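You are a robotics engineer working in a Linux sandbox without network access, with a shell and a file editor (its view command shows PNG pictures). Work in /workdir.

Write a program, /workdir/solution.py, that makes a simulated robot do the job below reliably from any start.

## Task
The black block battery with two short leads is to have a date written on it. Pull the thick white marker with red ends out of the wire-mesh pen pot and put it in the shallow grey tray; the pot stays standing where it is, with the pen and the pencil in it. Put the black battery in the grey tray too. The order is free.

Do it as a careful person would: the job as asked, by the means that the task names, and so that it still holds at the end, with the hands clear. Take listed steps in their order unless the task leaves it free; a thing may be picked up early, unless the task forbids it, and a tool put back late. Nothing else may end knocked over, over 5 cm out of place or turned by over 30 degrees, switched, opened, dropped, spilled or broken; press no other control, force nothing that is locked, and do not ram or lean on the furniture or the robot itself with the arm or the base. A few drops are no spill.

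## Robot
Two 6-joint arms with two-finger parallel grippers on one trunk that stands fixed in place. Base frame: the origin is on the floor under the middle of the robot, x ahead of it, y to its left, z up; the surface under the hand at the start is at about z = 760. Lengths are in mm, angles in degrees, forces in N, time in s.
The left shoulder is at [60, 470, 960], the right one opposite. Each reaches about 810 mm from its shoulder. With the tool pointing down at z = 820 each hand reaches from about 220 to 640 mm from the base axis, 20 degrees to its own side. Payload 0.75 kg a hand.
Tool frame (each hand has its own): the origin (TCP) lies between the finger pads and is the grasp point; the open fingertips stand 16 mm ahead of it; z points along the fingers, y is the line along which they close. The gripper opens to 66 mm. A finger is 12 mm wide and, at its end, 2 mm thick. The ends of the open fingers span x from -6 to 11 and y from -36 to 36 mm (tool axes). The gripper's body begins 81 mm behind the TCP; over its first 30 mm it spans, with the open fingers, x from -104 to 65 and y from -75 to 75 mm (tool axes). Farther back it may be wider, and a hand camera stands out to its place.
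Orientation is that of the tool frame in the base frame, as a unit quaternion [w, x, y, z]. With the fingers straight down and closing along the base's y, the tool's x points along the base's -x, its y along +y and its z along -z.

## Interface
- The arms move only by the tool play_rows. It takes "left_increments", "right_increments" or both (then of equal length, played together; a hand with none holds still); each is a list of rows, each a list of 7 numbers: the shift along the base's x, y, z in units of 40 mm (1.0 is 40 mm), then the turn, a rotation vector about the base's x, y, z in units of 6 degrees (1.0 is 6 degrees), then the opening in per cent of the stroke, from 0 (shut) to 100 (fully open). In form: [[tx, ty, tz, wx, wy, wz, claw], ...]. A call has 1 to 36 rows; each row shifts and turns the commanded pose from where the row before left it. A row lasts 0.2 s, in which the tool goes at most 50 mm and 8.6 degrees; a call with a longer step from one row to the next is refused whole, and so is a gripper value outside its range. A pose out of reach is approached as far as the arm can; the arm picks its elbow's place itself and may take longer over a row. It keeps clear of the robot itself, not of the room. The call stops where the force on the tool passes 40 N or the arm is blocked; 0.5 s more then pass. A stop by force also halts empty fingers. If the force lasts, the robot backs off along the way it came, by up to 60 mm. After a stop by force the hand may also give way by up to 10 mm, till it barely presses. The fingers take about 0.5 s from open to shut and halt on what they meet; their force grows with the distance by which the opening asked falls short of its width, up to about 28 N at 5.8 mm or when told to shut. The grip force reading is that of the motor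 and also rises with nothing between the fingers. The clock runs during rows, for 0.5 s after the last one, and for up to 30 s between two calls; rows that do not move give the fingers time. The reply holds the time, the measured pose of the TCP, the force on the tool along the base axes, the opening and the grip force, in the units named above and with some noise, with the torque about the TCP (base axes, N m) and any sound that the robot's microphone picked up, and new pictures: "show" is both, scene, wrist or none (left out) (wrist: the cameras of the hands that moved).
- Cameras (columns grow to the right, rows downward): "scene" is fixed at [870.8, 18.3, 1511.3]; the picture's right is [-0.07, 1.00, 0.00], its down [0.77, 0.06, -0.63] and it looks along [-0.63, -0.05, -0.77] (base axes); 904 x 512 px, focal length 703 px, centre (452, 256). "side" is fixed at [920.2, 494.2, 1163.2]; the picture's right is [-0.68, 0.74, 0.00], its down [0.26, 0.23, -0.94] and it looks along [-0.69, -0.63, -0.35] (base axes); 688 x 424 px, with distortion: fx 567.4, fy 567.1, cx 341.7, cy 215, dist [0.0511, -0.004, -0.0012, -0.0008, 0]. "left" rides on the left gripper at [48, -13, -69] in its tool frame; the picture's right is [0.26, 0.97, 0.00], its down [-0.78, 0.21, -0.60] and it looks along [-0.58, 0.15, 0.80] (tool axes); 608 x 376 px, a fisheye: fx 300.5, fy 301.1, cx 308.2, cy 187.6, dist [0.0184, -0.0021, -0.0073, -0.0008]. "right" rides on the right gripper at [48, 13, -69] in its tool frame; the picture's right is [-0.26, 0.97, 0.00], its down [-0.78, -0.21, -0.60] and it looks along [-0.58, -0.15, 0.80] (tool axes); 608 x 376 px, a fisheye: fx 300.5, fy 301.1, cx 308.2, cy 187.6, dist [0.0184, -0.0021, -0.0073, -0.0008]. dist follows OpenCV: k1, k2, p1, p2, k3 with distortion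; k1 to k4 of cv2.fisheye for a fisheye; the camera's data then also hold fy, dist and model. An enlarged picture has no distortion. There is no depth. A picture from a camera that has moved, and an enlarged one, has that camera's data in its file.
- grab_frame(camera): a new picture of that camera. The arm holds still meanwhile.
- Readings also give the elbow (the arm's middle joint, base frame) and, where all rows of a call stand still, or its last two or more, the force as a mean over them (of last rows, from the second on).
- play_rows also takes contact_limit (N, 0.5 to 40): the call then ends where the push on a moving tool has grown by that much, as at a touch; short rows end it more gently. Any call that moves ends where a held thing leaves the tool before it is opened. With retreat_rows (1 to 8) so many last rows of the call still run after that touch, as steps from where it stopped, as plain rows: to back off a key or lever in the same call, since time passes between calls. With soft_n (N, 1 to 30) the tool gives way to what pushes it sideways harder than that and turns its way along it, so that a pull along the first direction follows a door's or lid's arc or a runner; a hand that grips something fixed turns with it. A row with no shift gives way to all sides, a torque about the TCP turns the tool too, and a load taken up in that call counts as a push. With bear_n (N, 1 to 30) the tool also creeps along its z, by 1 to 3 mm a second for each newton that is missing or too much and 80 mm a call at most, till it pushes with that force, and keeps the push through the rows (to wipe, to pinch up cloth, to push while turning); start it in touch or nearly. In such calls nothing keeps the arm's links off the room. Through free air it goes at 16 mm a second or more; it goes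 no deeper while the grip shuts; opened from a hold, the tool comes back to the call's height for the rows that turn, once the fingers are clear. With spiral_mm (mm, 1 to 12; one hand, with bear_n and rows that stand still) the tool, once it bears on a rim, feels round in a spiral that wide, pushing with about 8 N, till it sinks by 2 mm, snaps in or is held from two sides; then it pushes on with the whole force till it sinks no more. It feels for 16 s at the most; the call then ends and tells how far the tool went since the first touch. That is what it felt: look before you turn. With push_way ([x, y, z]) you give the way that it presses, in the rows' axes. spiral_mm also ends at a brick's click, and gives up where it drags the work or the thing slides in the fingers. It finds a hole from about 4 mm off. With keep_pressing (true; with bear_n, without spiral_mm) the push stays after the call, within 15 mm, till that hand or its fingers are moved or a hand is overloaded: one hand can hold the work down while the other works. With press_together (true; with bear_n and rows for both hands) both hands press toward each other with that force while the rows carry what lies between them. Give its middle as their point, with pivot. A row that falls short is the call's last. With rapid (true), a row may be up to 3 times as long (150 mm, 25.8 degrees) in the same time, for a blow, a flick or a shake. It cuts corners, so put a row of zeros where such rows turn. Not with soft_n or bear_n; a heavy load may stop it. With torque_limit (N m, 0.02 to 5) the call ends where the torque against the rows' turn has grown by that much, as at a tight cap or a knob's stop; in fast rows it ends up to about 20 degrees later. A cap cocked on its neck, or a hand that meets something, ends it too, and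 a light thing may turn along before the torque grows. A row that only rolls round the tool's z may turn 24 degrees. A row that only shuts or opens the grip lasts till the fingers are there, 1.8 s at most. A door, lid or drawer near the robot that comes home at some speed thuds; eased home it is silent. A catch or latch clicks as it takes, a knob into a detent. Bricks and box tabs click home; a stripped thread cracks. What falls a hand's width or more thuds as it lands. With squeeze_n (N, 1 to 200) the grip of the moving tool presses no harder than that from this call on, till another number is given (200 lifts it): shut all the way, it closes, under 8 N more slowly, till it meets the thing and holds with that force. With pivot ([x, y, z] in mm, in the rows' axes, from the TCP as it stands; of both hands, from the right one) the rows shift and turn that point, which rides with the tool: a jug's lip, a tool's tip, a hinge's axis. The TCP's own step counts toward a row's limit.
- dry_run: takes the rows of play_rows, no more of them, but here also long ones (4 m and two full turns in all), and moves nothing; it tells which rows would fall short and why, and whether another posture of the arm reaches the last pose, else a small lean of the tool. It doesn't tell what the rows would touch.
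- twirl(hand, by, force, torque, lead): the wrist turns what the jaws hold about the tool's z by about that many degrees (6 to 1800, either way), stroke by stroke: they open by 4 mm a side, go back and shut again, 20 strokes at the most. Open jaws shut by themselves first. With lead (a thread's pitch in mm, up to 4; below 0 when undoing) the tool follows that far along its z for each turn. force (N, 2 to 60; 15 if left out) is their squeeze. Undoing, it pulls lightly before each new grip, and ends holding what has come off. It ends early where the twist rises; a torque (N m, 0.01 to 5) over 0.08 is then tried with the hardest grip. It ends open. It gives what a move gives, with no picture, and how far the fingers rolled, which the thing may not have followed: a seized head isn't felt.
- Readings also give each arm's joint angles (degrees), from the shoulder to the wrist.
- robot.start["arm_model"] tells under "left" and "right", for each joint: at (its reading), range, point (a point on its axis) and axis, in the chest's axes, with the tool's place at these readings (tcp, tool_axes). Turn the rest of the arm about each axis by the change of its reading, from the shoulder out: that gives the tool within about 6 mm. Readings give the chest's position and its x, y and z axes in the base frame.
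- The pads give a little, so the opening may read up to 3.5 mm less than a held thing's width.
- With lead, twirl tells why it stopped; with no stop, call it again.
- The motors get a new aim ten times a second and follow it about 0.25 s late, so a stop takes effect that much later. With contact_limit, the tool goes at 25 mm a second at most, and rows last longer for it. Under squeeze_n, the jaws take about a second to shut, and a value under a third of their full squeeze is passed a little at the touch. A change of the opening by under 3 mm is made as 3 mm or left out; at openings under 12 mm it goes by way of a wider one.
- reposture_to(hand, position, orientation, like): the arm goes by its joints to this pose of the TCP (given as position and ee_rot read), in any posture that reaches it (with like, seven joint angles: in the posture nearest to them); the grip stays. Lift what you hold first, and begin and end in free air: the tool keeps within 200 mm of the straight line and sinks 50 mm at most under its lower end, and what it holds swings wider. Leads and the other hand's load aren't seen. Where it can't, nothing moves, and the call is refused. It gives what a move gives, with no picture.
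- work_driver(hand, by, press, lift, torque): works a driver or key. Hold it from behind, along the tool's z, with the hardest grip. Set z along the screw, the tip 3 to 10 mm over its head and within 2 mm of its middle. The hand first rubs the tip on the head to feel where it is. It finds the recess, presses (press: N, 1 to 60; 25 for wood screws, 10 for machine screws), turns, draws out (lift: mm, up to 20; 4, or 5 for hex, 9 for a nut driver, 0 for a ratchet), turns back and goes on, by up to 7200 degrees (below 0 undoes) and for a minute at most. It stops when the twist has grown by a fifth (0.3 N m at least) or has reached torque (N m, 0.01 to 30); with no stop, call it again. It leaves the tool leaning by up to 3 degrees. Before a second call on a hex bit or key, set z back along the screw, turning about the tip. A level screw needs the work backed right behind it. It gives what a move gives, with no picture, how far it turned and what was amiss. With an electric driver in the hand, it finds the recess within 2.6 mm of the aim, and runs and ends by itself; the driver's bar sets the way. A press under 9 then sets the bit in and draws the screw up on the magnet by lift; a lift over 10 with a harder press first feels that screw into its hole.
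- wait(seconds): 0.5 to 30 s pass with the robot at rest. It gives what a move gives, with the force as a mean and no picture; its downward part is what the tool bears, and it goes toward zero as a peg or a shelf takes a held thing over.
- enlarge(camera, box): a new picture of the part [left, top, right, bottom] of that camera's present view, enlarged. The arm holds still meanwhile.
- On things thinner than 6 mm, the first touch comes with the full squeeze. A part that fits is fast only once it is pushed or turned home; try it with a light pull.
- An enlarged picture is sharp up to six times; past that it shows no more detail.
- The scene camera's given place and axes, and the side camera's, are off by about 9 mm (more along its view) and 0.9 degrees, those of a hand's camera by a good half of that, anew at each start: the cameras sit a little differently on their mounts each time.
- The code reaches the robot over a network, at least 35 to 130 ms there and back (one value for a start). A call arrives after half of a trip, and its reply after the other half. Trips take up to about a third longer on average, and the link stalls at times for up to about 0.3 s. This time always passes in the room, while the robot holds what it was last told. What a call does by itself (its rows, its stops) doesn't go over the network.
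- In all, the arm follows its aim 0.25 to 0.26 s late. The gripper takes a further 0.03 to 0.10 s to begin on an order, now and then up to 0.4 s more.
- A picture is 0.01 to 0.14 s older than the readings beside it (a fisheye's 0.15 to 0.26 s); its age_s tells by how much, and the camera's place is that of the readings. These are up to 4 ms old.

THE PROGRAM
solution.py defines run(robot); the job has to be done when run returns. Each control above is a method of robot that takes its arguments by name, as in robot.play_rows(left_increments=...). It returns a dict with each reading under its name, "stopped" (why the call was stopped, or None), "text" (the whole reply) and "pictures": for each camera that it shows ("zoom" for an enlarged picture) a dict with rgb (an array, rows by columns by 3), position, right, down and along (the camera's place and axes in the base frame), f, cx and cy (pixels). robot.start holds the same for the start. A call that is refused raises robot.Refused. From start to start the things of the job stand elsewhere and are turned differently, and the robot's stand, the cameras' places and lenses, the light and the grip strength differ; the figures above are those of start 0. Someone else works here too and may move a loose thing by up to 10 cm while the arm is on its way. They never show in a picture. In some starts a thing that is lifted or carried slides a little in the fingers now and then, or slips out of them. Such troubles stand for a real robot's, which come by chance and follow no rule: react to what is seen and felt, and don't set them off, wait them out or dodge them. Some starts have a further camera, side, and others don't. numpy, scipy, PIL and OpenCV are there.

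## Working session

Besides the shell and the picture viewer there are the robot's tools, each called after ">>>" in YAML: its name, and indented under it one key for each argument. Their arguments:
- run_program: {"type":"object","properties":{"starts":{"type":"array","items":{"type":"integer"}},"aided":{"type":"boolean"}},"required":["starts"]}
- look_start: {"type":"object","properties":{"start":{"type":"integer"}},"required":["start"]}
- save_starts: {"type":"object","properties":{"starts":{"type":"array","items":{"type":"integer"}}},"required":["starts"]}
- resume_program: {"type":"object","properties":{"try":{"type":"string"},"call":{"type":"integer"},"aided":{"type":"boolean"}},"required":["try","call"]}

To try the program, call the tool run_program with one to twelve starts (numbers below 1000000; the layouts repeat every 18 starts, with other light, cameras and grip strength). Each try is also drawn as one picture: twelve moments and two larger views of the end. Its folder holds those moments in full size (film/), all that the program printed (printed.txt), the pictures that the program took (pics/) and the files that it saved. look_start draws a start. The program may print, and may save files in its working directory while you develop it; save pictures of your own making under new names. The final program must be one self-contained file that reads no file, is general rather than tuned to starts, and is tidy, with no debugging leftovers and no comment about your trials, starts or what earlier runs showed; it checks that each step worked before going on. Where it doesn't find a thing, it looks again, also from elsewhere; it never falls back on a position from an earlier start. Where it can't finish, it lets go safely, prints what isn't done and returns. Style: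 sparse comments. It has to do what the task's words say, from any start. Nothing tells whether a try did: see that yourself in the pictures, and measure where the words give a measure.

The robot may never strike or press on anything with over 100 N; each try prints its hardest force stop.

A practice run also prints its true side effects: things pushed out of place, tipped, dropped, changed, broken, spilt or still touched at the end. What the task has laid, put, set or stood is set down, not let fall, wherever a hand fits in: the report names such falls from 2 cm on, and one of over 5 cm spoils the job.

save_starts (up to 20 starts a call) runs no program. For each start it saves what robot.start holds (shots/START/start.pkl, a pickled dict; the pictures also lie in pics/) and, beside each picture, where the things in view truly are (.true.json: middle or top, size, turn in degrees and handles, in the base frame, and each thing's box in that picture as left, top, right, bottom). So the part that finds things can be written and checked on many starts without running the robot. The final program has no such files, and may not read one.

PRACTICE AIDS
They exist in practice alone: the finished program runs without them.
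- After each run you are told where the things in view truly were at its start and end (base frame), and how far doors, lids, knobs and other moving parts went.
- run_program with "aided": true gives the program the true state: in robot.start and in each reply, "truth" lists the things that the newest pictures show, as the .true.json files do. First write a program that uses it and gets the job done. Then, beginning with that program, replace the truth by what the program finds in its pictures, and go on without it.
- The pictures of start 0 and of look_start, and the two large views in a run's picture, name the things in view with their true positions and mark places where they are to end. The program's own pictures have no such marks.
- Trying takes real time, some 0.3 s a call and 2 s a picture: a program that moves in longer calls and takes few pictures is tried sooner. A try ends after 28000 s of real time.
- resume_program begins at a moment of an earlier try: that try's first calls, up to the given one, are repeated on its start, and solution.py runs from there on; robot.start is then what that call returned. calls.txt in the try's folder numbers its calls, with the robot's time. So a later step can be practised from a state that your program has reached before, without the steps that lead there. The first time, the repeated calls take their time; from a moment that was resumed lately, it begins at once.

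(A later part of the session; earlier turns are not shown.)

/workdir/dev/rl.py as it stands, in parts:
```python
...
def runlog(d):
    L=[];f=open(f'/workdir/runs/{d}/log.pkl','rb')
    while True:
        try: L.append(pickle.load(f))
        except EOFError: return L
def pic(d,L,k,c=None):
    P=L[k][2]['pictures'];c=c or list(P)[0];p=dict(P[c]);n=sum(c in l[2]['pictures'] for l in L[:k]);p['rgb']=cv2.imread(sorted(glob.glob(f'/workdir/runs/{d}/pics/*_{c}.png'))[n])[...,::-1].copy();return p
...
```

```bash
cd /workdir && cat src/d_arm.py src/e_plan.py
```

```text
UPPER_ARM, FOREARM, HAND = 305.8, 300.1, 199.7
STROKE = 66.0
DOWN = np.diag([-1.0, 1.0, -1.0])
PAD = 2.5
FINGER = np.array([(PAD + side * x, y, z) for side in (-1, 1)
                   for x, y, z in ((4.9, 0.3, 16.8), (4.9, 2.1, 16.8), (15, 2.7, -15), (10.5, 18.2, -15))])
KNUCKLE = grid((-28, 32), (4, 32), (-45,))


class Setback(Exception):
    """A step did not work; the table has to be looked at again."""


def hand_boxes(opening):
    """The hand as boxes (lowest and highest corner) in the tool frame, mirrored in y."""
    y = opening / 2
    return np.array([((-5, y, 8), (10, y + 6, 16.5)), ((-10, y, -3), (15, y + 12, 8)), ((-16, y, -20), (21, y + 21, -3)),
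                     ((-26, y, -70), (30, y + 30, -20)), ((-21, 0, -99), (21, 76, -70)), ((20, 0, -95), (66, 28, -62)),
                     ((-110, 0, -135), (-20, 28, -85)), ((-35, 0, -230), (33, 42, -88))], float)


def body_box(kind):
    return np.array([(-0.5, 0, -0.5), (0.5, 0.5, 0.5)])[None] * kind.size


def clearance(poses, boxes, points):
    local = np.float32(apply(inv(poses), points))
    local[..., 1] = np.abs(local[..., 1])
    beyond = (np.maximum(np.maximum(low - local, local - high), 0) for low, high in np.float32(boxes))
    return np.sqrt(np.min([np.einsum("...i,...i", gap, gap).min(-1) for gap in beyond], 0))


def lowest(poses, boxes):
    corners = np.concatenate([grid((low[0], high[0]), (-high[1], high[1]), (low[2], high[2])) for low, high in boxes])
    return apply(poses, corners)[..., 2].min(-1)


def distance_to_line(points, start, end):
    span = (end - start)[..., None, :]
    offset = points - start[..., None, :]
    along = np.clip((offset * span).sum(-1) / ((span ** 2).sum(-1) + 1e-9), 0, 1)
    return norm(offset - along[..., None] * span, axis=-1)


def backed(poses, distance):
    return poses @ pose([0, 0, -distance])


def raised(poses, distance):
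    return pose(distance * UP) @ poses


def turn_between(start, end):
    return Rotation.from_matrix(end[..., :3, :3] @ np.swapaxes(start[..., :3, :3], -1, -2)).as_rotvec(degrees=True)


def path(start, goal, shares, vias=(), spin=0):
    """Poses at these shares of the way, which swing the tool's z over and roll about it."""
    corners = np.array([start[:3, 3], *vias, goal[:3, 3]])
    run = np.append(0, np.cumsum(norm(np.diff(corners, axis=0), axis=1) + 1e-6))
    centres = np.stack([np.interp(shares * run[-1], run, column) for column in corners.T], 1)
    change = start[:3, :3].T @ goal[:3, :3]
    hinge, swing = unit(np.cross(UP, change[:, 2])), np.degrees(np.arccos(np.clip(change[2, 2], -1, 1)))
    rest = turn(hinge, -swing) @ change
    roll = np.degrees(np.arctan2(rest[1, 0], rest[0, 0])) + spin
    return pose(centres, start[:3, :3] @ turn(hinge, shares * swing) @ turn(UP, shares * roll))


class Arm:
    def __init__(self, robot, side):
        self.robot, self.side = robot, side
        self.shoulder = np.add(robot.start["chest position"], robot.start["arm_model"][side]["point"][1])
        self.opening, self.held = STROKE, None
        self.mount, self.mount_support, self.white = np.zeros(3), 0.0, None
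        self.note(robot.start)

    def note(self, reply):
        w, x, y, z = reply[self.side + "_ee_rot"]
        self.pose = pose(reply[self.side + "_position"], Rotation.from_quat([x, y, z, w]).as_matrix())
        self.width = reply[self.side + "_gripper_width"]
        self.stopped, self.pictures = reply["stopped"], reply.get("pictures")

    def posture(self, poses):
        """The elbow, the wrist, the wrist's three angles and the slack (mm or degrees) to the nearest limit."""
        wrist = backed(poses, HAND)[..., :3, 3]
        span = wrist - self.shoulder
        reach = norm(span, axis=-1)
        rise, bearing = np.degrees([np.arcsin(span[..., 2] / reach), np.arctan2(span[..., 1], span[..., 0])])
        cosine = (UPPER_ARM ** 2 + reach ** 2 - FOREARM ** 2) / (2 * UPPER_ARM * reach)
        upper = rise + np.degrees(np.arccos(cosine.clip(-1, 1)))
        elbow = self.shoulder + UPPER_ARM * (turn(UP, bearing) @ turn(LEFT, -upper))[..., 0]
        fall = np.degrees(np.arccos(unit(wrist - elbow)[..., 2]))
        hand = np.swapaxes(turn(UP, bearing) @ turn(LEFT, fall), -1, -2) @ poses[..., :3, :3]
        twist, bend, roll = angles = np.degrees([np.arctan2(hand[..., 1, 2], hand[..., 0, 2]),
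                                                 np.arccos(hand[..., 2, 2].clip(-1, 1)),
                                                 np.arctan2(hand[..., 2, 1], -hand[..., 2, 0])])
        slack = np.min([600 - reach, reach - 200, 3 * (upper - 9), 2 * (bend - 12), 2 * (125 - bend),
                        150 - np.abs(twist), 172 - np.abs(roll), 130 - np.abs(bearing)], 0)
        return elbow, wrist, angles, slack

    def slack(self, poses):
        return self.posture(poses)[3]

    def gaps(self, poses, obstacles, opening, held=None):
        """The room that the hand, the forearm and a held thing have to each obstacle."""
        elbow, wrist = self.posture(poses)[:2]
        gaps = []
        for points in obstacles:
            gap = np.minimum(clearance(poses, hand_boxes(opening), points),
                             distance_to_line(points, elbow, wrist).min(-1) - 40)
            gaps.append(np.minimum(gap, clearance(poses @ held.pose, body_box(held.kind), points)) if held else gap)
        return np.array(gaps)

    def play(self, poses, rest=1, **options):
        """Go through the poses, by steps from where the hand is measured to be."""
        poses = np.concatenate([self.pose[None], poses, *[poses[-1:]] * rest])
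        claw = np.full((len(poses) - 1, 1), 100 * self.opening / STROKE)
        rows = np.hstack([np.diff(poses[:, :3, 3], axis=0) / 40, turn_between(poses[:-1], poses[1:]) / 6, claw])
        for part in np.array_split(rows, -(-len(rows) // 36)):
            self.note(self.robot.play_rows(**{self.side + "_increments": part.tolist()}, **options))
            trace(self, poses[-1])  # DEBUG
            if self.stopped:
                break
        if self.held and self.width < self.held.kind.size[2] / 2:
            name, self.held = self.held.kind.name, None
            raise Setback(f"the {name} has slipped out of the fingers")

    def move(self, goal, step=20, vias=(), spin=0, **options):
        coarse = path(self.pose, goal, np.linspace(0, 1, 25), vias, spin)
        length = norm(np.diff(coarse[:, :3, 3], axis=0), axis=1).sum()
        angle = norm(turn_between(coarse[:-1], coarse[1:]), axis=1).sum()
        times = np.linspace(0, 1, 2 + int(max(length / step, angle / 5.5)))[1:]
        self.play(path(self.pose, goal, times - np.sin(2 * np.pi * times) / 15, vias, spin), **options)

    def settle(self, goal, within=3.0, tries=3, **how):
        """Move, and make up for what the soft joints leave short."""
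        for _ in range(tries):
            self.move(goal, **how)
            if self.stopped:
                raise Setback(f"the {self.side} arm was stopped on its way")
            if norm(goal[:3, 3] - self.pose[:3, 3]) < within and norm(turn_between(goal, self.pose)) < within + 1:
                return
            how = {}
        if norm(goal[:3, 3] - self.pose[:3, 3]) > 35:
            raise Setback(f"the {self.side} arm did not get there")

    def travel(self, goal, obstacles, within=10.0):
        """Go by the shortest way that leaves room; a held thing is kept low."""
        a, b = self.pose[:3, 3], goal[:3, 3]
        ways = [[(a + b) / 2 + offset] for offset in grid(*[range(-160, 161, 80)] * 2, (0, 60))]
        ways += [[[*a[:2], z], [*b[:2], z]] for z in max(a[2], b[2]) + np.array([0, 50, 100, 160, 230])]
        shares = np.linspace(0, 1, 28)
        cheapest, choice = np.inf, None
        for vias, spin in product(ways, (0, -360, 360)):
            poses = path(self.pose, goal, shares, vias, spin)
            _, _, angles, slack = self.posture(poses)
            if np.abs(np.diff(angles)).max() > 60 or slack.min() < min(0, slack[0], slack[-1]) - 2:
                continue
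            cost = norm(np.diff(poses[:, :3, 3], axis=0), axis=1).sum() + bool(self.held) * 3 * (poses[:, 2, 3] - TABLE).mean()
            if cost < cheapest:
                bottom = lowest(poses, hand_boxes(self.opening))
                if self.held:
                    bottom = np.minimum(bottom, lowest(poses @ self.held.pose, body_box(self.held.kind)))
                gaps = np.vstack([self.gaps(poses, obstacles, max(self.opening, self.width), self.held), bottom - TABLE])
                wanted = np.minimum(35, np.minimum(gaps[:, :1] + 250 * shares, gaps[:, -1:] + 250 * (1 - shares)))
                cost += (np.maximum(wanted - gaps, 0).max(1) ** 2).sum()
                if cost < cheapest:
                    cheapest, choice = cost, {"vias": vias, "spin": spin}
        debug("travel", self.side, a.round(), b.round(), round(cheapest, 0), choice and (np.round(choice["vias"]).tolist(), choice["spin"]))  # DEBUG
        if choice:
            self.settle(goal, within, step=28, **choice)
        else:
            self.reposture(goal)

    def reposture(self, goal):
        """Go by the joints, high over the table, where rows cannot turn the wrist round."""
        self.move(raised(self.pose, max(0, TABLE + 300 - self.pose[2, 3])))
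        over = raised(goal, max(0, TABLE + 300 - goal[2, 3]))
        x, y, z, w = Rotation.from_matrix(over[:3, :3]).as_quat().tolist()
        self.note(self.robot.reposture_to(hand=self.side, position=over[:3, 3].tolist(), orientation=[w, x, y, z]))
        self.settle(goal, 10)

    def reach(self, goal):
        """Move gently; a stop that is only the joints' friction passes at the next go."""
        for _ in range(4):
            self.move(goal, step=8, contact_limit=10)
            if norm(goal[:3, 3] - self.pose[:3, 3]) < (6 if self.stopped else 2.5):
                return

    def set_down(self, goal):
        """Lower what is held till it touches; tell whether that was about where it should."""
        self.settle(raised(goal, 24), 8, 1, step=8)
        for _ in range(4):
            before = self.pose[2, 3]
            self.move(raised(goal, -7), step=8, contact_limit=6)
            above = self.pose[2, 3] - goal[2, 3]
            if above < 3 or (self.stopped and before - self.pose[2, 3] < 2):
                break
        debug("above", round(above, 1))  # DEBUG
        return above < 14

    def release(self, opening):
        self.held = None
        self.grip(min(opening, STROKE))
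        back = unit(UP - self.pose[:3, 2])
        self.move(pose(90 * back) @ self.pose, step=15)

    def grip(self, opening):
        self.opening = opening
        self.play(self.pose[None], rest=2)

    def fingers(self, shape, mount):
        """Both fingers in the base frame, as a camera sees them that sits this far off its given place."""
        return [apply(self.pose, (shape + [0, self.width / 2, 0]) * [1, side, 1] - mount) for side in (-1, 1)]

    def look(self):
        """A view of the hand camera, whose place on the hand is trued up by the fingers in it."""
        self.play(self.pose[None], rest=0, show="wrist")
        picture = self.pictures[self.side]
        view = View(picture)
        if self.white is None or view.white.sum() > self.white.sum():
            self.white = view.white
        if self.mount_support < 0.55 and self.width > 40:
            for guess in [np.zeros(3), *grid((-6, 6), (-4, 4), (-6, 6))]:
                change, support = fit(view, view.dark, lambda by: self.fingers(FINGER, guess + by), (6, 6, 6), 6, 0.15)
                if support.mean() > self.mount_support:
                    self.mount, self.mount_support = guess + change, support.mean()
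            debug("mount", self.side, self.mount.round(1), round(self.mount_support, 2))  # DEBUG
        view = View(picture, self.white, self.pose[:3, :3] @ self.mount)
        for finger in self.fingers(FINGER, 0) + self.fingers(np.vstack([FINGER[FINGER[:, 2] < 0], KNUCKLE]), 0):
            view.free &= ~ndimage.binary_dilation(view.area(finger), iterations=4)
        return view


GRIP_OPENING = 48.0
SHELF = grid([150, 185], range(-600, 601, 20), [835])


@dataclass(frozen=True)
class Grip:
    """A tool pose on a thing, and the tool's axes that set the thing down level."""
    arm: Arm
    pose: np.ndarray
    level: np.ndarray
    cost: float


def surface(thing):
    """Points that stand for a thing as an obstacle; a pot's reach up round its pens."""
    length, width, height = np.array(thing.kind.size) / 2
    if thing.kind is POT:
        rings = [(40, z) for z in (-45, -20, 5, 30, 49)] + [(42, 75), (42, 100), (44, 126), (22, 126)]
        return thing.centre + np.concatenate([radius * heading(np.arange(0, 360, 15)) + z * UP for radius, z in rings])
    if thing.kind is TRAY:
        top = grid(np.linspace(-length, length, 21), np.linspace(-width, width, 16), [height])
        return apply(thing.pose, top[(np.abs(top[:, :2]) > (length - 1, width - 1)).any(1)])
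    return apply(thing.pose, grid(np.linspace(-length, length, int(length / 6) + 1), (-width, width), (-height, height)))


def in_pot(thing, pot):
    return thing.kind is MARKER and thing.upright and apart(thing.centre, pot.centre) < 45


def obstacles(things, *but):
    return [SHELF] + [surface(thing) for kind, thing in things.items() if kind not in but]


def obstacles_round(thing, things):
    """The pens stand behind a marker that is taken from its own side of the pot."""
    pot = things[POT]
    if not in_pot(thing, pot):
        return obstacles(things, thing.kind)
    points = surface(pot)
    low = points[:, 2] < pot.centre[2] + 50
    behind = (points - pot.centre) @ unit((plug_of(thing) - pot.centre) * (1, 1, 0) + 0.1 * LEFT) < -5
    return obstacles(things, MARKER, POT) + [points[low], points[~low & behind]]


def lack(values, wanted):
    return np.maximum(wanted - values, 0)


def tool_axes(closing, pitch):
    """The fingers close along these lines, and point down but for a pitch about them."""
    pointing = (turn(closing, pitch) @ unit(closing * closing[:, 2:] - UP)[..., None])[..., 0]
    return np.stack([np.cross(closing, pointing), closing, pointing], -1)


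def grips_from_above(thing):
    """Tool poses on a thing that lies on its side (or a battery on its end), their levelled axes and costs."""
    sides = [axis for axis in thing.pose[:3, 1:3].T if abs(axis[2]) < 0.7] if thing.kind is BATTERY else [np.cross(UP, thing.axis)]
    bearings = [np.degrees(np.arctan2(side[1], side[0])) + flip for side in sides for flip in (0, 180)]
    skews = (0, -12, 12, -24, 24) if thing.kind is BATTERY else (0,)
    bearing, skew, roll, pitch, shift = grid(bearings, skews, (0, -8, 8, -16, 16), range(-40, 41, 8), (0, -8, 8)).T
    axes = tool_axes(unit(heading(bearing + skew) + np.tan(np.radians(roll))[:, None] * UP), pitch)
    poses = pose(thing.centre + shift[:, None] * thing.axis, axes) @ pose([-PAD, 0, -9])
    underside = thing.centre[2] - thing.kind.size[2] / 2
    poses[:, 2, 3] += underside + 2.5 - lowest(poses, hand_boxes(GRIP_OPENING)[:1])
    slope = 0 if thing.kind is BATTERY else np.degrees(np.arcsin(thing.axis[2]))
    cost = np.abs([skew, roll, pitch, shift]).T @ (0.9, 1.2, 0.3, 0.8) + lack(32 - np.abs(pitch), 0)
    return poses, turn(unit(np.cross(UP, thing.axis)), slope) @ axes, cost


def grips_from_beside(marker):
    """Tool poses across the top of a standing marker, the axes that lay it flat, foot first, and costs."""
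    spin, pitch, depth = grid(range(0, 360, 10), range(-80, 81, 6), (15, 19, 23)).T
    closing = turn(marker.axis, spin) @ marker.pose[:3, 1]
    axes = tool_axes(closing, pitch)
    slant = np.degrees(np.arccos(-axes[:, :, 2] @ marker.axis))
    poses = pose(marker.centre + (MARKER.size[0] / 2 - depth)[:, None] * marker.axis, axes) @ pose([-PAD, 0, -5])
    up = -unit(axes[:, :, 2] + np.cos(np.radians(slant))[:, None] * marker.axis)
    flat = np.stack([np.broadcast_to(marker.axis, up.shape), np.cross(up, marker.axis), up], 1)
    cost = 40 * np.abs(closing[:, 2]) + 0.3 * np.abs(slant - 66) + 1.5 * (23 - depth)
    usable = (slant > 50) & (slant < 85) & (np.abs(closing[:, 2]) < 0.45)
    return poses[usable], (turn(LEFT, -4) @ flat @ axes)[usable], cost[usable]


def grips(arm, thing, things):
    """The grips that the arm can take, the easiest first."""
    poses, levels, cost = grips_from_beside(thing) if thing.kind is MARKER and thing.upright else grips_from_above(thing)
    lift = 140 if in_pot(thing, things[POT]) else 50
    slack = np.min([arm.slack(stage) for stage in (poses, backed(poses, 110), raised(poses, lift))], 0)
    able = slack > 3
    if not able.any():
        return []
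    poses, levels, cost = poses[able], levels[able], cost[able] + 0.8 * lack(slack[able], 25)
    gaps = np.min([arm.gaps(backed(poses, back), obstacles_round(thing, things), GRIP_OPENING) for back in (0, 40, 80, 120)], 0)
    cost += (0.8 * lack(gaps, 28) + 3 * lack(gaps, 7) + 100 * (gaps < 1)).sum(0)
    return [Grip(arm, poses[i], levels[i], cost[i]) for i in np.argsort(cost)]


def squeezed(thing, tool):
    """The thing in the tool frame, once the pads have lined it up between them."""
    held = Thing(thing.kind, inv(tool) @ thing.pose)
    held = held.moved(0, unit(np.cross(LEFT, held.axis)) * np.degrees(np.arcsin(held.axis[1])))
    return held.moved(-held.centre[1] * LEFT)


def inside(tray, poses, kind):
    """How far the thing at these poses keeps within the tray's walls."""
    corners = apply(inv(tray.pose) @ poses, block(*kind.size))
    return (TRAY_FLOOR - np.abs(corners[..., :2])).min((-1, -2))


def release_opening(kind):
    return kind.size[1] + 14


def rest(arm, held, level, things, places=None):
    """The cost and tool pose of the best way to set the held thing down, in the tray or else at one of the places."""
    tray, kind = things[TRAY], held.kind
    to_tray = places is None
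    if to_tray:
        places = apply(tray.pose, grid(range(-70, 71, 14), range(-48, 49, 12), [0]))
    turns = pose(axes=turn(UP, np.arange(0, 360, 7.5)) @ level)
    turns[:, :2, 3] = -(turns @ held.pose)[:, :2, 3]
    bottom = np.minimum(lowest(turns @ held.pose, body_box(kind)) + 4 * (kind is MARKER), lowest(turns, hand_boxes(kind.size[1])))
    turns[:, 2, 3] = (FLOOR if to_tray else TABLE) - bottom
    poses = (pose(places * (1, 1, 0))[:, None] @ turns).reshape(-1, 4, 4)
    slack = np.minimum(arm.slack(poses), arm.slack(raised(poses, 60)))
    cost = 0.8 * lack(slack, 25) + np.where(slack > 3, 0, np.inf)
    if to_tray:
        margin = inside(tray, poses @ held.pose, kind)
        cost += 1.2 * lack(margin, 26) + np.where(margin > 8, 0, np.inf)
        if kind is BATTERY:
            cost += 0.3 * lack(np.abs((inv(tray.pose) @ poses @ held.pose)[:, 1, 3]), 36)
    around = obstacles(things, kind)
    found = np.inf, None
    for batch in np.array_split(np.argsort(cost), len(cost) // 100 + 1):
        if cost[batch[0]] >= found[0]:
            break
        gaps = arm.gaps(poses[batch], around, release_opening(kind), held)
        total = cost[batch] + (0.8 * lack(gaps, 24) + 3 * lack(gaps, 8) + 100 * (gaps < 1)).sum(0)
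        if total.min() < found[0]:
            found = total.min(), poses[batch[total.argmin()]]
    return found


def table_places(arm, view, things):
    """Bare places on the table that this arm reaches with ease."""
    bare = share(from_above(view, view.level > 0.6, TABLE), norm(STENCIL, axis=-1) < 50) > 0.97
    bare |= apart(PLAN, things[BATTERY].centre) < 8
    places = PLAN[::4, ::4][bare[::4, ::4]]
    return places[apart(places, arm.shoulder) < 570]


def crowding(arm, poses, points, eyes):
    """How much the arm at these poses is in the way of work at the points, and of the cameras' sight of them."""
    elbow, wrist = arm.posture(poses)[:2]
    bracket = apply(poses, [[-85, 0, -110]])[:, 0]
    body = np.stack([(arm.shoulder + elbow) / 2, elbow, (elbow + wrist) / 2, wrist, bracket, poses[:, :3, 3]], 1)
    cost = 3 * lack(apart(body[:, :, None], points).min((1, 2)), 330)
    for weight, eye in zip((3, 1), eyes):
        cost += weight * np.mean([lack(distance_to_line(body, eye, point).min(1), 130) for point in points], 0)
    return cost


def parking(arm, points, eyes):
    bearings = np.sign(arm.shoulder[1]) * np.arange(-30.0, 91, 15)
    spots = pose(arm.shoulder + 250 * heading(bearings) + 70 * UP, turn(UP, bearings) @ DOWN)
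    poses = np.concatenate([arm.pose[None], spots])
    return poses[np.argmin(crowding(arm, poses, points, eyes) + 0.03 * norm(poses[:, :3, 3] - arm.pose[:3, 3], axis=1))]
```

```bash
cd /workdir && cat src/f_job.py; cat dev/dbg.py; cat build.py; cat dev/rl.py dev/lib.py
```

```text
ROUNDS = 12
HOVER = 110
CLOSE_UP = {"spread": (12, 12, 8, 3, 3, 10), "least_seen": 0.5}


class Job:
    def __init__(self, robot):
        self.robot = robot
        self.arms = [Arm(robot, side) for side in ("left", "right")]
        self.cameras = [name for name in ("scene", "side") if name in robot.start["pictures"]]
        self.eyes = [np.array(robot.start["pictures"][name]["position"], float) for name in self.cameras]
        self.things, self.mistakes = {}, []
        self.overview = None

    def other(self, arm):
        return self.arms[arm is self.arms[0]]

    def fixed_view(self, camera):
        return View(self.robot.grab_frame(camera=camera)["pictures"][camera])

    def enlarged(self, camera, view, point, radius):
        middle, half = view.project(point), radius * view.scale(point)
        box = np.clip([middle - half, middle + half], 0, view.size).round().astype(int)
        if camera is None or (box[1] - box[0]).min() < 16:
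            return view
        return View(self.robot.enlarge(camera=camera, box=box.ravel().tolist())["pictures"]["zoom"], view.white)

    def views(self):
        """The fixed cameras; then these again with the arms aside; then the hand cameras over the table."""
        for again in (False, True):
            if again and not any([self.park(arm) for arm in self.arms]):
                break
            for camera in self.cameras:
                view = self.fixed_view(camera)
                self.overview = view if camera == "scene" else self.overview
                yield camera, view
        middle = self.work_points().mean(0)
        for arm in sorted(self.arms, key=lambda arm: apart(arm.shoulder, middle)):
            self.park(self.other(arm))
            towards = np.degrees(np.arctan2(*(middle - arm.shoulder)[1::-1]))
            for bearing, radius in ((towards, 430), (towards + 30, 430), (towards - 30, 430), (towards, 300)):
                arm.opening = STROKE
                spot = arm.shoulder + radius * heading(bearing) + 50 * UP
                arm.travel(pose(spot, turn(UP, bearing) @ turn(LEFT, -20) @ DOWN), obstacles(self.things), 30)
                yield None, arm.look()

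    def sightings(self, camera, view, wanted):
        """The best candidates in one view, checked in enlarged pictures where the camera is a fixed one."""
        how = CLOSE_UP if camera is None else {}
        seen = {TRAY: best(find_trays(view)), POT: best(find_pots(view))}
        if seen[POT] and seen[POT].score > 0.3 and wanted & {POT, MARKER}:
            near = self.enlarged(camera, view, seen[POT].centre + 25 * UP, 100)
            seen[POT] = best([seen[POT], judged_pot(near, seen[POT], 8)])
            seen[MARKER] = marker_in_pot(near, seen[POT])
        pot = seen[POT] if seen[POT] and seen[POT].score > 0.45 else self.things.get(POT)
        for kind, find, radius in ((BATTERY, find_batteries, 50), (MARKER, find_lying_markers, 90)):
            if kind not in wanted or (seen.get(kind) and seen[kind].score > kind.sure):
                continue
            guesses = [guess for guess in find(view, **how) if guess.score > 0.15 and not self.ruled_out(guess, pot)]
            for guess in sorted(guesses, key=lambda guess: -guess.score)[:3]:
                near = self.enlarged(camera, view, guess.centre, radius)
                if near is not view:
                    guess = battery_at(near, guess.centre) if kind is BATTERY else judged_marker(near, guess, spread=(6, 6, 4, 3, 3, 4))
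                seen[kind] = best(filter(None, [seen.get(kind), guess]))
                if guess.score > 0.85:
                    break
        debug("seen", camera, *[show(thing) for thing in seen.values() if thing])  # DEBUG
        return {kind: thing for kind, thing in seen.items() if thing and thing.score > 0.65 * kind.sure}

    def ruled_out(self, guess, pot):
        at_pot = pot and distance_to_line(pot.centre * (1, 1, 0), *apply(guess.pose, [-20 * AHEAD, 20 * AHEAD]) * (1, 1, 0)).min() < 40
        return at_pot or sum(kind is guess.kind and apart(place, guess.centre) < 40 for kind, place in self.mistakes) > 1

    def survey(self):
        """Find all four things afresh. Each camera is a little off, so later views are laid over the first."""
        found, wanted = {}, {TRAY, POT, BATTERY, MARKER}
        for camera, view in self.views():
            seen = self.sightings(camera, view, wanted)
            shifts = [found[kind].centre - seen[kind].centre for kind in (TRAY, POT) if kind in seen and kind not in wanted]
            shift = next((shift * (1, 1, 0) for shift in shifts if norm(shift) < 70), 0)
            for kind in wanted & seen.keys():
                found[kind] = best(filter(None, [found.get(kind), seen[kind].moved(shift)]))
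            wanted -= {kind for kind, thing in found.items() if thing.score > kind.sure}
            self.things.update(found)
            if not wanted:
                break
        self.things = found

    def work_points(self):
        return np.array([thing.centre for thing in self.things.values()] or grid([420], (-200, 0, 200), [TABLE]))

    def park(self, arm):
        goal = parking(arm, self.work_points(), self.eyes)
        if np.allclose(goal, arm.pose) or norm(goal[:3, 3] - arm.pose[:3, 3]) < 40:
            return False
        arm.travel(goal, obstacles(self.things), 30)
        return True

    def stowed(self, kind):
        thing, tray = self.things.get(kind), self.things.get(TRAY)
        return bool(thing and tray and inside(tray, thing.pose, kind) > -8)

    def plan(self, thing, arms):
        """The easiest grip, and the places on the table where the other arm takes over if the tray is too far."""
        cheapest, choice = np.inf, None
        for arm in arms:
            for to_tray in (True, False):
                places = None if to_tray else table_places(self.other(arm), self.overview, self.things)
                for grip in grips(arm, thing, self.things)[:80 if to_tray else 6]:
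                    cost = grip.cost + 0.03 * norm(turn_between(arm.pose, grip.pose)) + (0 if to_tray else 45)
                    if cost < cheapest and (to_tray or len(places)):
                        cost += rest(arm, squeezed(thing, grip.pose), grip.level, self.things, places)[0]
                        if cost < cheapest:
                            cheapest, choice = cost, (grip, places)
        if not choice:
            raise Setback(f"the {thing.kind.name} is out of reach")
        debug("plan", choice[0].arm.side, "cost", round(choice[0].cost), round(cheapest), "tray" if choice[1] is None else "relay",  # DEBUG
              choice[0].pose[:3, 3].round(), "z", choice[0].pose[:3, 2].round(2), "y", choice[0].pose[:3, 1].round(2))  # DEBUG
        return choice

    def shift_all(self, shift):
        self.things = {kind: thing.moved(shift * (1, 1, 0)) for kind, thing in self.things.items()}

    def seek(self, arm, thing):
        """Find the thing in the hand camera. Only there is its place known closely enough to grip it."""
        view = arm.look()
        if thing.kind is BATTERY:
            guesses = [levelled(guess) for guess in find_batteries(view, **CLOSE_UP)]
        else:
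            guesses = find_plugs(view, thing) if thing.upright else find_lying_markers(view, **CLOSE_UP)
        debug("seek", *map(show, guesses))  # DEBUG
        guesses = [guess for guess in guesses if guess.score > 0.6 * thing.kind.sure and apart(guess.centre, thing.centre) < 150]
        if not guesses:
            self.mistakes.append((thing.kind, thing.centre))
            raise Setback(f"the {thing.kind.name} is not where it was seen")
        seen = max(guesses, key=lambda guess: guess.score - apart(guess.centre, thing.centre) / 400)
        if apart(seen.centre, thing.centre) < 35:
            self.shift_all(seen.centre - thing.centre)
        elif in_pot(thing, self.things[POT]):
            self.things[POT] = self.things[POT].moved((seen.centre - thing.centre) * (1, 1, 0))
        self.things[thing.kind] = seen
        return seen

    def track(self, arm, thing):
        """How the thing, seen from close by, lies off its expected pose: a shift and a turn about the vertical."""
        view = arm.look()
        if thing.kind is BATTERY:
            seen = judged_battery(view, thing, 12, **CLOSE_UP)
        elif thing.upright:
            seen = best([judged_plug(view, thing, 8), *find_plugs(view, thing)])
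        else:
            seen = judged_marker(view, thing, 10, spread=(8, 8, 5, 2, 2, 4), least_seen=0.4)
        debug("track", show(seen), (seen.centre - thing.centre).round(1), turn_between(thing.pose, seen.pose).round(1))  # DEBUG
        if seen.score < 0.5 * thing.kind.sure or norm(seen.centre - thing.centre) > 22:
            raise Setback(f"the {thing.kind.name} is not before the fingers")
        return pose(seen.centre, turn(UP, turn_between(thing.pose, seen.pose)[2])) @ pose(-thing.centre)

    def approach(self, kind):
        """Bring a hand before the thing, following it if it has been moved."""
        thing = self.things[kind]
        grip, places = self.plan(thing, self.arms)
        for _ in range(4):
            arm = grip.arm
            self.park(self.other(arm))
            arm.opening = STROKE
            arm.travel(backed(grip.pose, HOVER) @ pose([15, 0, 0]), obstacles(self.things))
            thing, hover = self.seek(arm, thing), grip
            grip, places = self.plan(thing, self.arms)
            if (grip.arm is arm and norm(grip.pose[:3, 3] - hover.pose[:3, 3]) < 35
                    and norm(turn_between(grip.pose, hover.pose)) < 25):
                return grip, places
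        raise Setback(f"the {kind.name} does not keep its place")

    def pick(self, kind, grip):
        arm, goal, thing = grip.arm, grip.pose, self.things[kind]
        arm.opening = GRIP_OPENING
        arm.settle(backed(goal, 75), 8)
        arm.settle(backed(goal, 40), 4)
        for attempt in range(4):
            change = self.track(arm, thing)
            self.shift_all(apply(change, thing.centre[None])[0] - thing.centre)
            goal, thing = change @ goal, replace(thing, pose=change @ thing.pose)
            miss = (inv(arm.pose) @ goal)[:3, 3]
            debug("miss", miss.round(1))  # DEBUG
            if (np.abs(miss) < (4, 3, 3.5)).all() or attempt == 3:
                break
            arm.reach(goal)
        if norm(miss) > 9:
            raise Setback(f"the fingers did not get round the {kind.name}")
        arm.grip(0)
        debug("width", arm.width)  # DEBUG
        if not -5 < arm.width - kind.size[1] < 2.5:
            raise Setback(f"the fingers did not close on the {kind.name}")
        arm.held = squeezed(thing, arm.pose)
        if in_pot(thing, self.things[POT]):
            self.draw_out(arm, thing)
        else:
            arm.settle(raised(arm.pose, 45), 12)
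        del self.things[kind]

    def draw_out(self, arm, marker):
        """Lift in short steps, so that the soft arm keeps its line and the cap passes clear of the rim."""
        way, start = unit(marker.axis + UP), arm.pose
        start = pose(4 * unit((self.things[POT].centre - marker.centre) * (1, 1, 0))) @ start
        for _ in range(10):
            risen = (arm.pose - start)[:3, 3] @ way
            if risen > POT_RIM - FLOOR + 22:
                return
            arm.settle(pose((risen + 25) * way) @ start, 30, step=12)
        raise Setback("the marker does not come out of the pot")

    def tray_seen(self, arm):
        """Check the tray from the hand; where that fails, from the fixed cameras."""
        tray, view = self.things[TRAY], arm.look()
        view.free &= ~ndimage.binary_dilation(view.area(apply(arm.pose @ arm.held.pose, block(*arm.held.kind.size))), iterations=10)
        seen = best(judged_tray(view, tray, reach, spread=(12, 12, 5, 3, 3, 4), least_seen=0.25) for reach in (12, 30))
        debug("tray", show(seen), (seen.centre - tray.centre).round(1), turn_between(tray.pose, seen.pose).round(1))  # DEBUG
        if seen.score > 0.45 and apart(seen.centre, tray.centre) < 35:
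            self.shift_all(seen.centre - tray.centre)
            self.things[TRAY] = self.things[TRAY].moved(0, turn_between(tray.pose, seen.pose) * UP)
            return True
        for camera in self.cameras:
            seen = best(find_trays(self.fixed_view(camera)))
            debug("tray", camera, seen and show(seen))  # DEBUG
            if seen and seen.score > 0.4:
                if apart(seen.centre, tray.centre) < 35:
                    return True
                self.things[TRAY] = seen
                break
        return False

    def place(self, grip, places):
        arm, kind = grip.arm, grip.arm.held.kind
        for attempt in range(4):
            goal = rest(arm, arm.held, grip.level, self.things, places)[1]
            if goal is None:
                places = table_places(self.other(arm), self.overview, self.things)
                continue
            arm.travel(raised(goal, 50), obstacles(self.things))
            before = self.things[TRAY]
            if places is not None or self.tray_seen(arm):
                goal = self.things[TRAY].pose @ inv(before.pose) @ goal
                debug("goal", goal[:3, 3].round(), (goal @ arm.held.pose)[:3, 3].round(), "z", goal[:3, 2].round(2), arm.slack(goal).round())  # DEBUG
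                arm.settle(raised(goal, 42), 5)
                if arm.set_down(goal):
                    self.things[kind] = Thing(kind, arm.pose @ arm.held.pose)
                    arm.release(release_opening(kind))
                    return
                arm.settle(raised(goal, 50), 12)
        raise Setback(f"no place was found for the {kind.name}")

    def let_go(self, arm):
        """Set down whatever is held, and draw the open hand back."""
        if arm.held:
            arm.set_down(raised(arm.pose, TABLE - lowest(arm.pose @ arm.held.pose, body_box(arm.held.kind))))
        if lowest(arm.pose, hand_boxes(arm.width)) < TABLE + 190:
            arm.release(max(arm.opening, arm.width + 16))

    def work(self):
        setbacks = {BATTERY: 0, MARKER: 0}
        for _ in range(ROUNDS):
            kind = None
            try:
                self.survey()
                undone = [kind for kind in setbacks if kind in self.things and not self.stowed(kind)]
                if not undone or not {TRAY, POT} <= self.things.keys():
                    return
                kind = min(undone, key=lambda kind: setbacks[kind] // 3)
                grip, places = self.approach(kind)
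                self.pick(kind, grip)
                self.place(grip, places)
            except (Setback, self.robot.Refused) as setback:
                print(f"Trying again: {setback}")
                if kind:
                    setbacks[kind] += 1
                for arm in self.arms:
                    self.let_go(arm)
            for arm in self.arms:
                self.park(arm)


def run(robot):
    robot = watched(robot)  # DEBUG
    job = Job(robot)
    job.work()
    for arm in job.arms:
        job.park(arm)
    undone = [kind.name for kind in (BATTERY, MARKER) if not job.stowed(kind)]
    print(f"Not done: the tray does not hold the {' or the '.join(undone)}." if undone else "Both lie in the tray.")


# ---- practice only
import pickle as _pickle, time as _time
_LOG = []
_STATE = {}
np.set_printoptions(suppress=True, linewidth=200)


def debug(*a):
    print(f"[{len(_LOG)}]", *a)


def show(t):
    yaw = np.degrees(np.arctan2(t.axis[1], t.axis[0]))
    return f"{t.kind.name}({t.centre[0]:.0f},{t.centre[1]:.0f},{t.centre[2]:.0f} yaw{yaw:.0f} el{np.degrees(np.arcsin(np.clip(t.axis[2], -1, 1))):.0f} s{t.score:.2f})"


def trace(arm, goal):
    r = _STATE.get("last")
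    if r and not r.get("pictures"):
        print(f"   [{len(_LOG)}] t{r['time']} {arm.side} at", arm.pose[:3, 3].round(1), "err", (arm.pose - goal)[:3, 3].round(1), turn_between(goal, arm.pose).round(1),
              "F", r[arm.side + "_force"], "w", arm.width, "sl", arm.slack(arm.pose).round(), (arm.stopped or "")[:110], *[l for l in r["text"].splitlines() if "sound" in l or "hear" in l])


class watched:
    def __init__(self, robot):
        self._robot, self.start, self.Refused = robot, robot.start, robot.Refused
        self._known = {}
        self._keep("start", {}, robot.start)

    def _keep(self, name, args, r):
        slim = {k: v for k, v in r.items() if k != "pictures"}
        slim["pictures"] = {c: {k: v for k, v in p.items() if k != "rgb"} for c, p in r.get("pictures", {}).items()}
        with open("log.pkl", "ab") as f:
            _pickle.dump((name, args, slim), f)
        _STATE["last"] = r
        truth = r.get("truth") or []
        for t in truth.get("things", []) if isinstance(truth, dict) else truth:
            if t["name"] in ("torch battery", "marker pen", "pen pot", "parts tray") and "centre" in t:
                c = np.array(t["centre"])
                if norm(c - self._known.get(t["name"], 0)) > 2:
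                    self._known[t["name"]] = c
                    print(f"      TRUE {t['name']}", c, "yaw", t.get("yaw"), "tilt", t.get("tilt"))

    def __getattr__(self, name):
        def call(**args):
            r = getattr(self._robot, name)(**args)
            _LOG.append(name)
            self._keep(name, args, r)
            return r
        return call
import glob,sys
s=''.join(open(f).read() for f in sorted(glob.glob('/workdir/src/*.py')))
if 'final' in sys.argv: s=''.join(l for l in s.splitlines(True) if not l.rstrip().endswith('# DEBUG'))
else: s+=open('/workdir/dev/dbg.py').read()
open('/workdir/solution.py','w').write(s)
from lib import *
import json,glob
def runlog(d):
    L=[];f=open(f'/workdir/runs/{d}/log.pkl','rb')
    while True:
        try: L.append(pickle.load(f))
        except EOFError: return L
def pic(d,L,k,c=None):
    P=L[k][2]['pictures'];c=c or list(P)[0];p=dict(P[c]);n=sum(c in l[2]['pictures'] for l in L[:k]);p['rgb']=cv2.imread(sorted(glob.glob(f'/workdir/runs/{d}/pics/*_{c}.png'))[n])[...,::-1].copy();return p
def overlay(v,things,w=600):
    im=np.uint8(255*np.clip(v.picture['rgb']/v.white.mean()*.8,0,1)**.8)[...,::-1].copy();im[~v.free]//=2;im[~v.free,0]+=60
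    k=w/im.shape[1];im=cv2.resize(im,None,fx=k,fy=k,interpolation=cv2.INTER_AREA)
    for t,col in zip(things,[(0,255,0),(0,0,255),(255,0,0),(0,255,255)]*5):
      for part in t.kind.parts:
        c=apply(t.pose,part);m,_=outline(v,c,50)
        for p in (v.project(m@c)+.5)*k-.5:
            if np.abs(p).max()<1e4: cv2.circle(im,(int(round(p[0])),int(round(p[1]))),1,col,-1)
    return im
import sys,glob,types,pickle,os
os.chdir('/workdir');sys.path.insert(0,'/workdir')
_src=''.join(open(f).read() for f in sorted(glob.glob('/workdir/src/*.py')))
_src+=open('/workdir/dev/dbg.py').read()
if not os.path.exists('/workdir/dev/_all.py') or open('/workdir/dev/_all.py').read()!=_src: open('/workdir/dev/_all.py','w').write(_src)
from dev._all import *
import dev._all as S
from dev.v0 import grid as grid_
from dev.v0 import load,truth,STARTS,lay
def draw(v,corners,col=(0,255,0),im=None,k=1):
    if im is None: im=cv2.resize((255*(v.picture['rgb'][...,::-1]/255)**.75).astype(np.uint8),None,fx=k,fy=k,interpolation=cv2.INTER_CUBIC)
    m,_=outline(v,corners,120)
    for p in (v.project(m@corners)+.5)*k-.5:
        if np.all(np.abs(p)<1e4): cv2.circle(im,(int(round(p[0])),int(round(p[1]))),1,col,-1)
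    return im
```

```bash
cd /workdir && ls runs/ runs/010_start0 runs/010_start0/pics | head -80; grep -v '^   \[' runs/010_start0/printed.txt | cut -c1-260 | tail -60
```

```text
runs/:
003_start0
004_start0
009_start0
010_start0

runs/010_start0:
calls.txt
film
film.png
log.pkl
pics
printed.txt
solution.py

runs/010_start0/pics:
000_left.json
000_left.png
000_right.json
000_right.png
000_scene.json
000_scene.png
000_side.json
000_side.png
001_scene.json
001_scene.png
002_zoom.json
002_zoom.png
003_zoom.json
003_zoom.png
004_side.json
004_side.png
005_zoom.json
005_zoom.png
009_right.json
009_right.png
014_right.json
014_right.png
018_right.json
018_right.png
020_right.json
020_right.png
037_scene.json
037_scene.png
038_zoom.json
038_zoom.png
039_zoom.json
039_zoom.png
042_left.json
042_left.png
047_left.json
047_left.png
049_left.json
049_left.png
052_left.json
052_left.png
059_left.json
059_left.png
068_scene.json
068_scene.png
069_zoom.json
069_zoom.png
070_zoom.json
070_zoom.png
071_side.json
071_side.png
072_zoom.json
072_zoom.png
073_zoom.json
073_zoom.png
074_zoom.json
074_zoom.png
077_left.json
077_left.png
080_left.json
080_left.png
083_left.json
083_left.png
086_left.json
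086_left.png
[43] width 21.0
      TRUE torch battery [339.  18. 788.] yaw -66.0 tilt 3
      TRUE torch battery [345.   8. 814.] yaw -66.0 tilt 0
[45] travel left [336.  12. 821.] [473. 153. 833.] 654.0 ([[324.0, 83.0, 887.0]], 0)
      TRUE torch battery [485. 141. 847.] yaw -88.0 tilt 2
      TRUE torch battery [485. 144. 826.] yaw -89.0 tilt 1
[48] tray tray(437,174,769 yaw8 el0 s1.00) [-4.7 -0.7 -4. ] [-0.1 -0.5  0.5]
[48] goal [468. 153. 783.] [468. 154. 774.] z [-0. -0. -1.] 74.0
      TRUE torch battery [476. 144. 813.] yaw -88.0 tilt 1
      TRUE torch battery [478. 145. 799.] yaw -88.0 tilt 2
      TRUE torch battery [478. 143. 774.] yaw -88.0 tilt 1
[51] above 1.8
[53] travel left [466. 153. 858.] [ 302.  534. 1030.] 449.0 ([[384.0, 344.0, 944.0]], 0)
[57] seen scene tray(438,166,772 yaw7 el0 s0.67) pot(469,-56,809 yaw-1 el0 s0.83) marker(471,-41,832 yaw74 el90 s0.62) battery(465,146,770 yaw91 el-0 s0.63)
[61] seen side tray(454,176,772 yaw7 el0 s0.74) pot(485,-42,809 yaw4 el0 s0.90) battery(479,153,770 yaw94 el0 s0.72)
[61] travel left [ 307.  529. 1049.] [ 358.  160. 1010.] 374.0 ([[333.0, 344.0, 1030.0]], 0)
[63] seen None tray(431,175,772 yaw8 el-0 s0.53) pot(470,-45,809 yaw-1 el0 s0.57) battery(473,151,765 yaw92 el-1 s0.89)
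[63] plan left cost 30 40 tray [471. -37. 881.] z [-0.   -0.88 -0.47] y [ 1.  0. -0.]
[63] travel left [ 357.  164. 1014.] [471.  67. 919.] 177.0 ([[414.0, 115.0, 967.0]], 0)
[65] seek marker(556,43,805 yaw72 el90 s0.14) marker(547,39,806 yaw74 el90 s0.15) marker(479,-44,832 yaw66 el90 s1.00)
[65] plan left cost 31 38 tray [479. -41. 881.] z [-0.   -0.88 -0.47] y [ 1.  0. -0.]
[68] track marker(478,-40,833 yaw71 el90 s1.00) [-1.6  4.7  1. ] [-0.  0. -0.]
[68] miss [ 0.3 -1.3 36.1]
[70] track marker(477,-35,833 yaw65 el90 s0.51) [-0.8  4.7 -0.1] [-0.  0. -0.]
[70] miss [ 1.6 -1.  -4.5]
[72] track marker(477,-36,833 yaw65 el90 s0.48) [ 0.2 -0.4  0.2] [-0.  0.  0.]
[72] miss [-2.1  0.3 -4.4]
[74] track marker(477,-36,833 yaw64 el90 s0.47) [ 0.  -0.2  0.2] [-0.  0. -0.]
[74] miss [-3.6  0.3 -4. ]
[75] width 13.7
      TRUE marker pen [470. -35. 832.] yaw -102.0 tilt 88
      TRUE marker pen [473. -39. 858.] yaw -78.0 tilt 89
      TRUE marker pen [473. -39. 882.] yaw -79.0 tilt 89
      TRUE marker pen [474. -39. 907.] yaw -79.0 tilt 89
      TRUE marker pen [472. -39. 932.] yaw -82.0 tilt 89
      TRUE marker pen [474. -38. 957.] yaw -83.0 tilt 89
[81] travel left [ 477.  -39. 1005.] [399. 184. 831.] 1298.0 ([[598.0, 232.0, 918.0]], 0)
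      TRUE marker pen [443. 194. 854.] yaw 11.0 tilt 113
      TRUE marker pen [447. 191. 845.] yaw 14.0 tilt 115
      TRUE marker pen [445. 192. 831.] yaw 14.0 tilt 115
[85] tray tray(440,175,772 yaw8 el0 s1.00) [-4.2  4.1 -1. ] [ 0.1 -0.1  0.5]
[85] goal [395. 187. 781.] [437. 199. 776.] z [ 0.39  0.11 -0.91] 49.0
      TRUE marker pen [442. 196. 824.] yaw 14.0 tilt 114
      TRUE marker pen [441. 196. 806.] yaw 14.0 tilt 115
      TRUE marker pen [441. 195. 781.] yaw 14.0 tilt 115
[88] above -2.6
      TRUE marker pen [437. 204. 773.] yaw 17.0 tilt 144
      TRUE torch battery [476. 149. 774.] yaw -89.0 tilt 0
      TRUE parts tray [437. 176. 772.] yaw 6.0 tilt 0
[90] travel left [375. 185. 855.] [ 302.  534. 1030.] 397.0 ([[338.0, 360.0, 942.0]], 0)
[95] seen scene tray(434,174,772 yaw7 el0 s0.66) pot(469,-56,809 yaw0 el0 s0.78) marker(426,196,769 yaw-162 el2 s0.27) battery(462,153,770 yaw91 el-0 s0.66)
[98] seen side tray(451,184,772 yaw6 el0 s0.71) pot(485,-40,809 yaw8 el-0 s0.92) marker(504,-58,830 yaw21 el78 s0.00) battery(476,160,770 yaw91 el-0 s0.86)
[98] travel left [ 303.  527. 1045.] [ 379.  181. 1010.] 356.0 ([[341.0, 354.0, 1028.0]], 0)
[100] seen None tray(437,177,772 yaw-173 el0 s0.56) pot(650,-115,809 yaw-1 el-0 s0.16)
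[100] travel left [ 380.  184. 1010.] [ 480.  379. 1010.] 219.0 ([[430.0, 282.0, 1010.0]], 0)
[102] seen None pot(546,490,809 yaw1 el0 s0.14)
[102] travel left [ 478.  376. 1010.] [ 192.   60. 1010.] 426.0 ([[335.0, 218.0, 1010.0]], 0)
[104] seen None tray(431,184,772 yaw6 el-0 s0.45) pot(424,9,809 yaw-1 el-0 s0.15) marker(439,209,767 yaw-163 el-0 s0.65)
[104] travel left [ 193.   66. 1009.] [ 302.  534. 1030.] 482.0 ([[247.0, 300.0, 1020.0]], 0)
Both lie in the tray.
```

```bash
cd /workdir && cat > dev/t1.py <<'E'
from rl import *
d='010_start0';L=runlog(d)
for k,l in enumerate(L):
    if l[2]['pictures']: print(k,l[0],list(l[2]['pictures']),end='; ')
ims=[]
for k in (65,68,70,74):
    p=pic(d,L,k);ims.append(cv2.resize(p['rgb'][...,::-1],(608,376)))
for k in (94,95,85,100):
    p=pic(d,L,k);im=p['rgb'][...,::-1];s=376/im.shape[0];im=cv2.resize(im,None,fx=s,fy=s,interpolation=cv2.INTER_AREA);o=np.zeros((376,608,3),np.uint8);o[:,:min(608,im.shape[1])]=im[:,:608];ims.append(o)
cv2.imwrite('v/t1.png',np.vstack([np.hstack(ims[i:i+2]) for i in range(0,8,2)]))
E
cd dev && python t1.py
```

```text
0 start ['scene', 'right', 'left', 'side']; 1 grab_frame ['scene']; 2 enlarge ['zoom']; 3 enlarge ['zoom']; 4 grab_frame ['side']; 5 enlarge ['zoom']; 8 play_rows ['right']; 12 play_rows ['right']; 15 play_rows ['right']; 17 play_rows ['right']; 30 grab_frame ['scene']; 31 enlarge ['zoom']; 32 enlarge ['zoom']; 34 play_rows ['left']; 38 play_rows ['left']; 40 play_rows ['left']; 42 play_rows ['left']; 48 play_rows ['left']; 55 grab_frame ['scene']; 56 enlarge ['zoom']; 57 enlarge ['zoom']; 58 grab_frame ['side']; 59 enlarge ['zoom']; 60 enlarge ['zoom']; 61 enlarge ['zoom']; 63 play_rows ['left']; 65 play_rows ['left']; 68 play_rows ['left']; 70 play_rows ['left']; 72 play_rows ['left'];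 74 play_rows ['left']; 85 play_rows ['left']; 92 grab_frame ['scene']; 93 enlarge ['zoom']; 94 enlarge ['zoom']; 95 enlarge ['zoom']; 96 grab_frame ['side']; 97 enlarge ['zoom']; 98 enlarge ['zoom']; 100 play_rows ['left']; 102 play_rows ['left']; 104 play_rows ['left']; 
```

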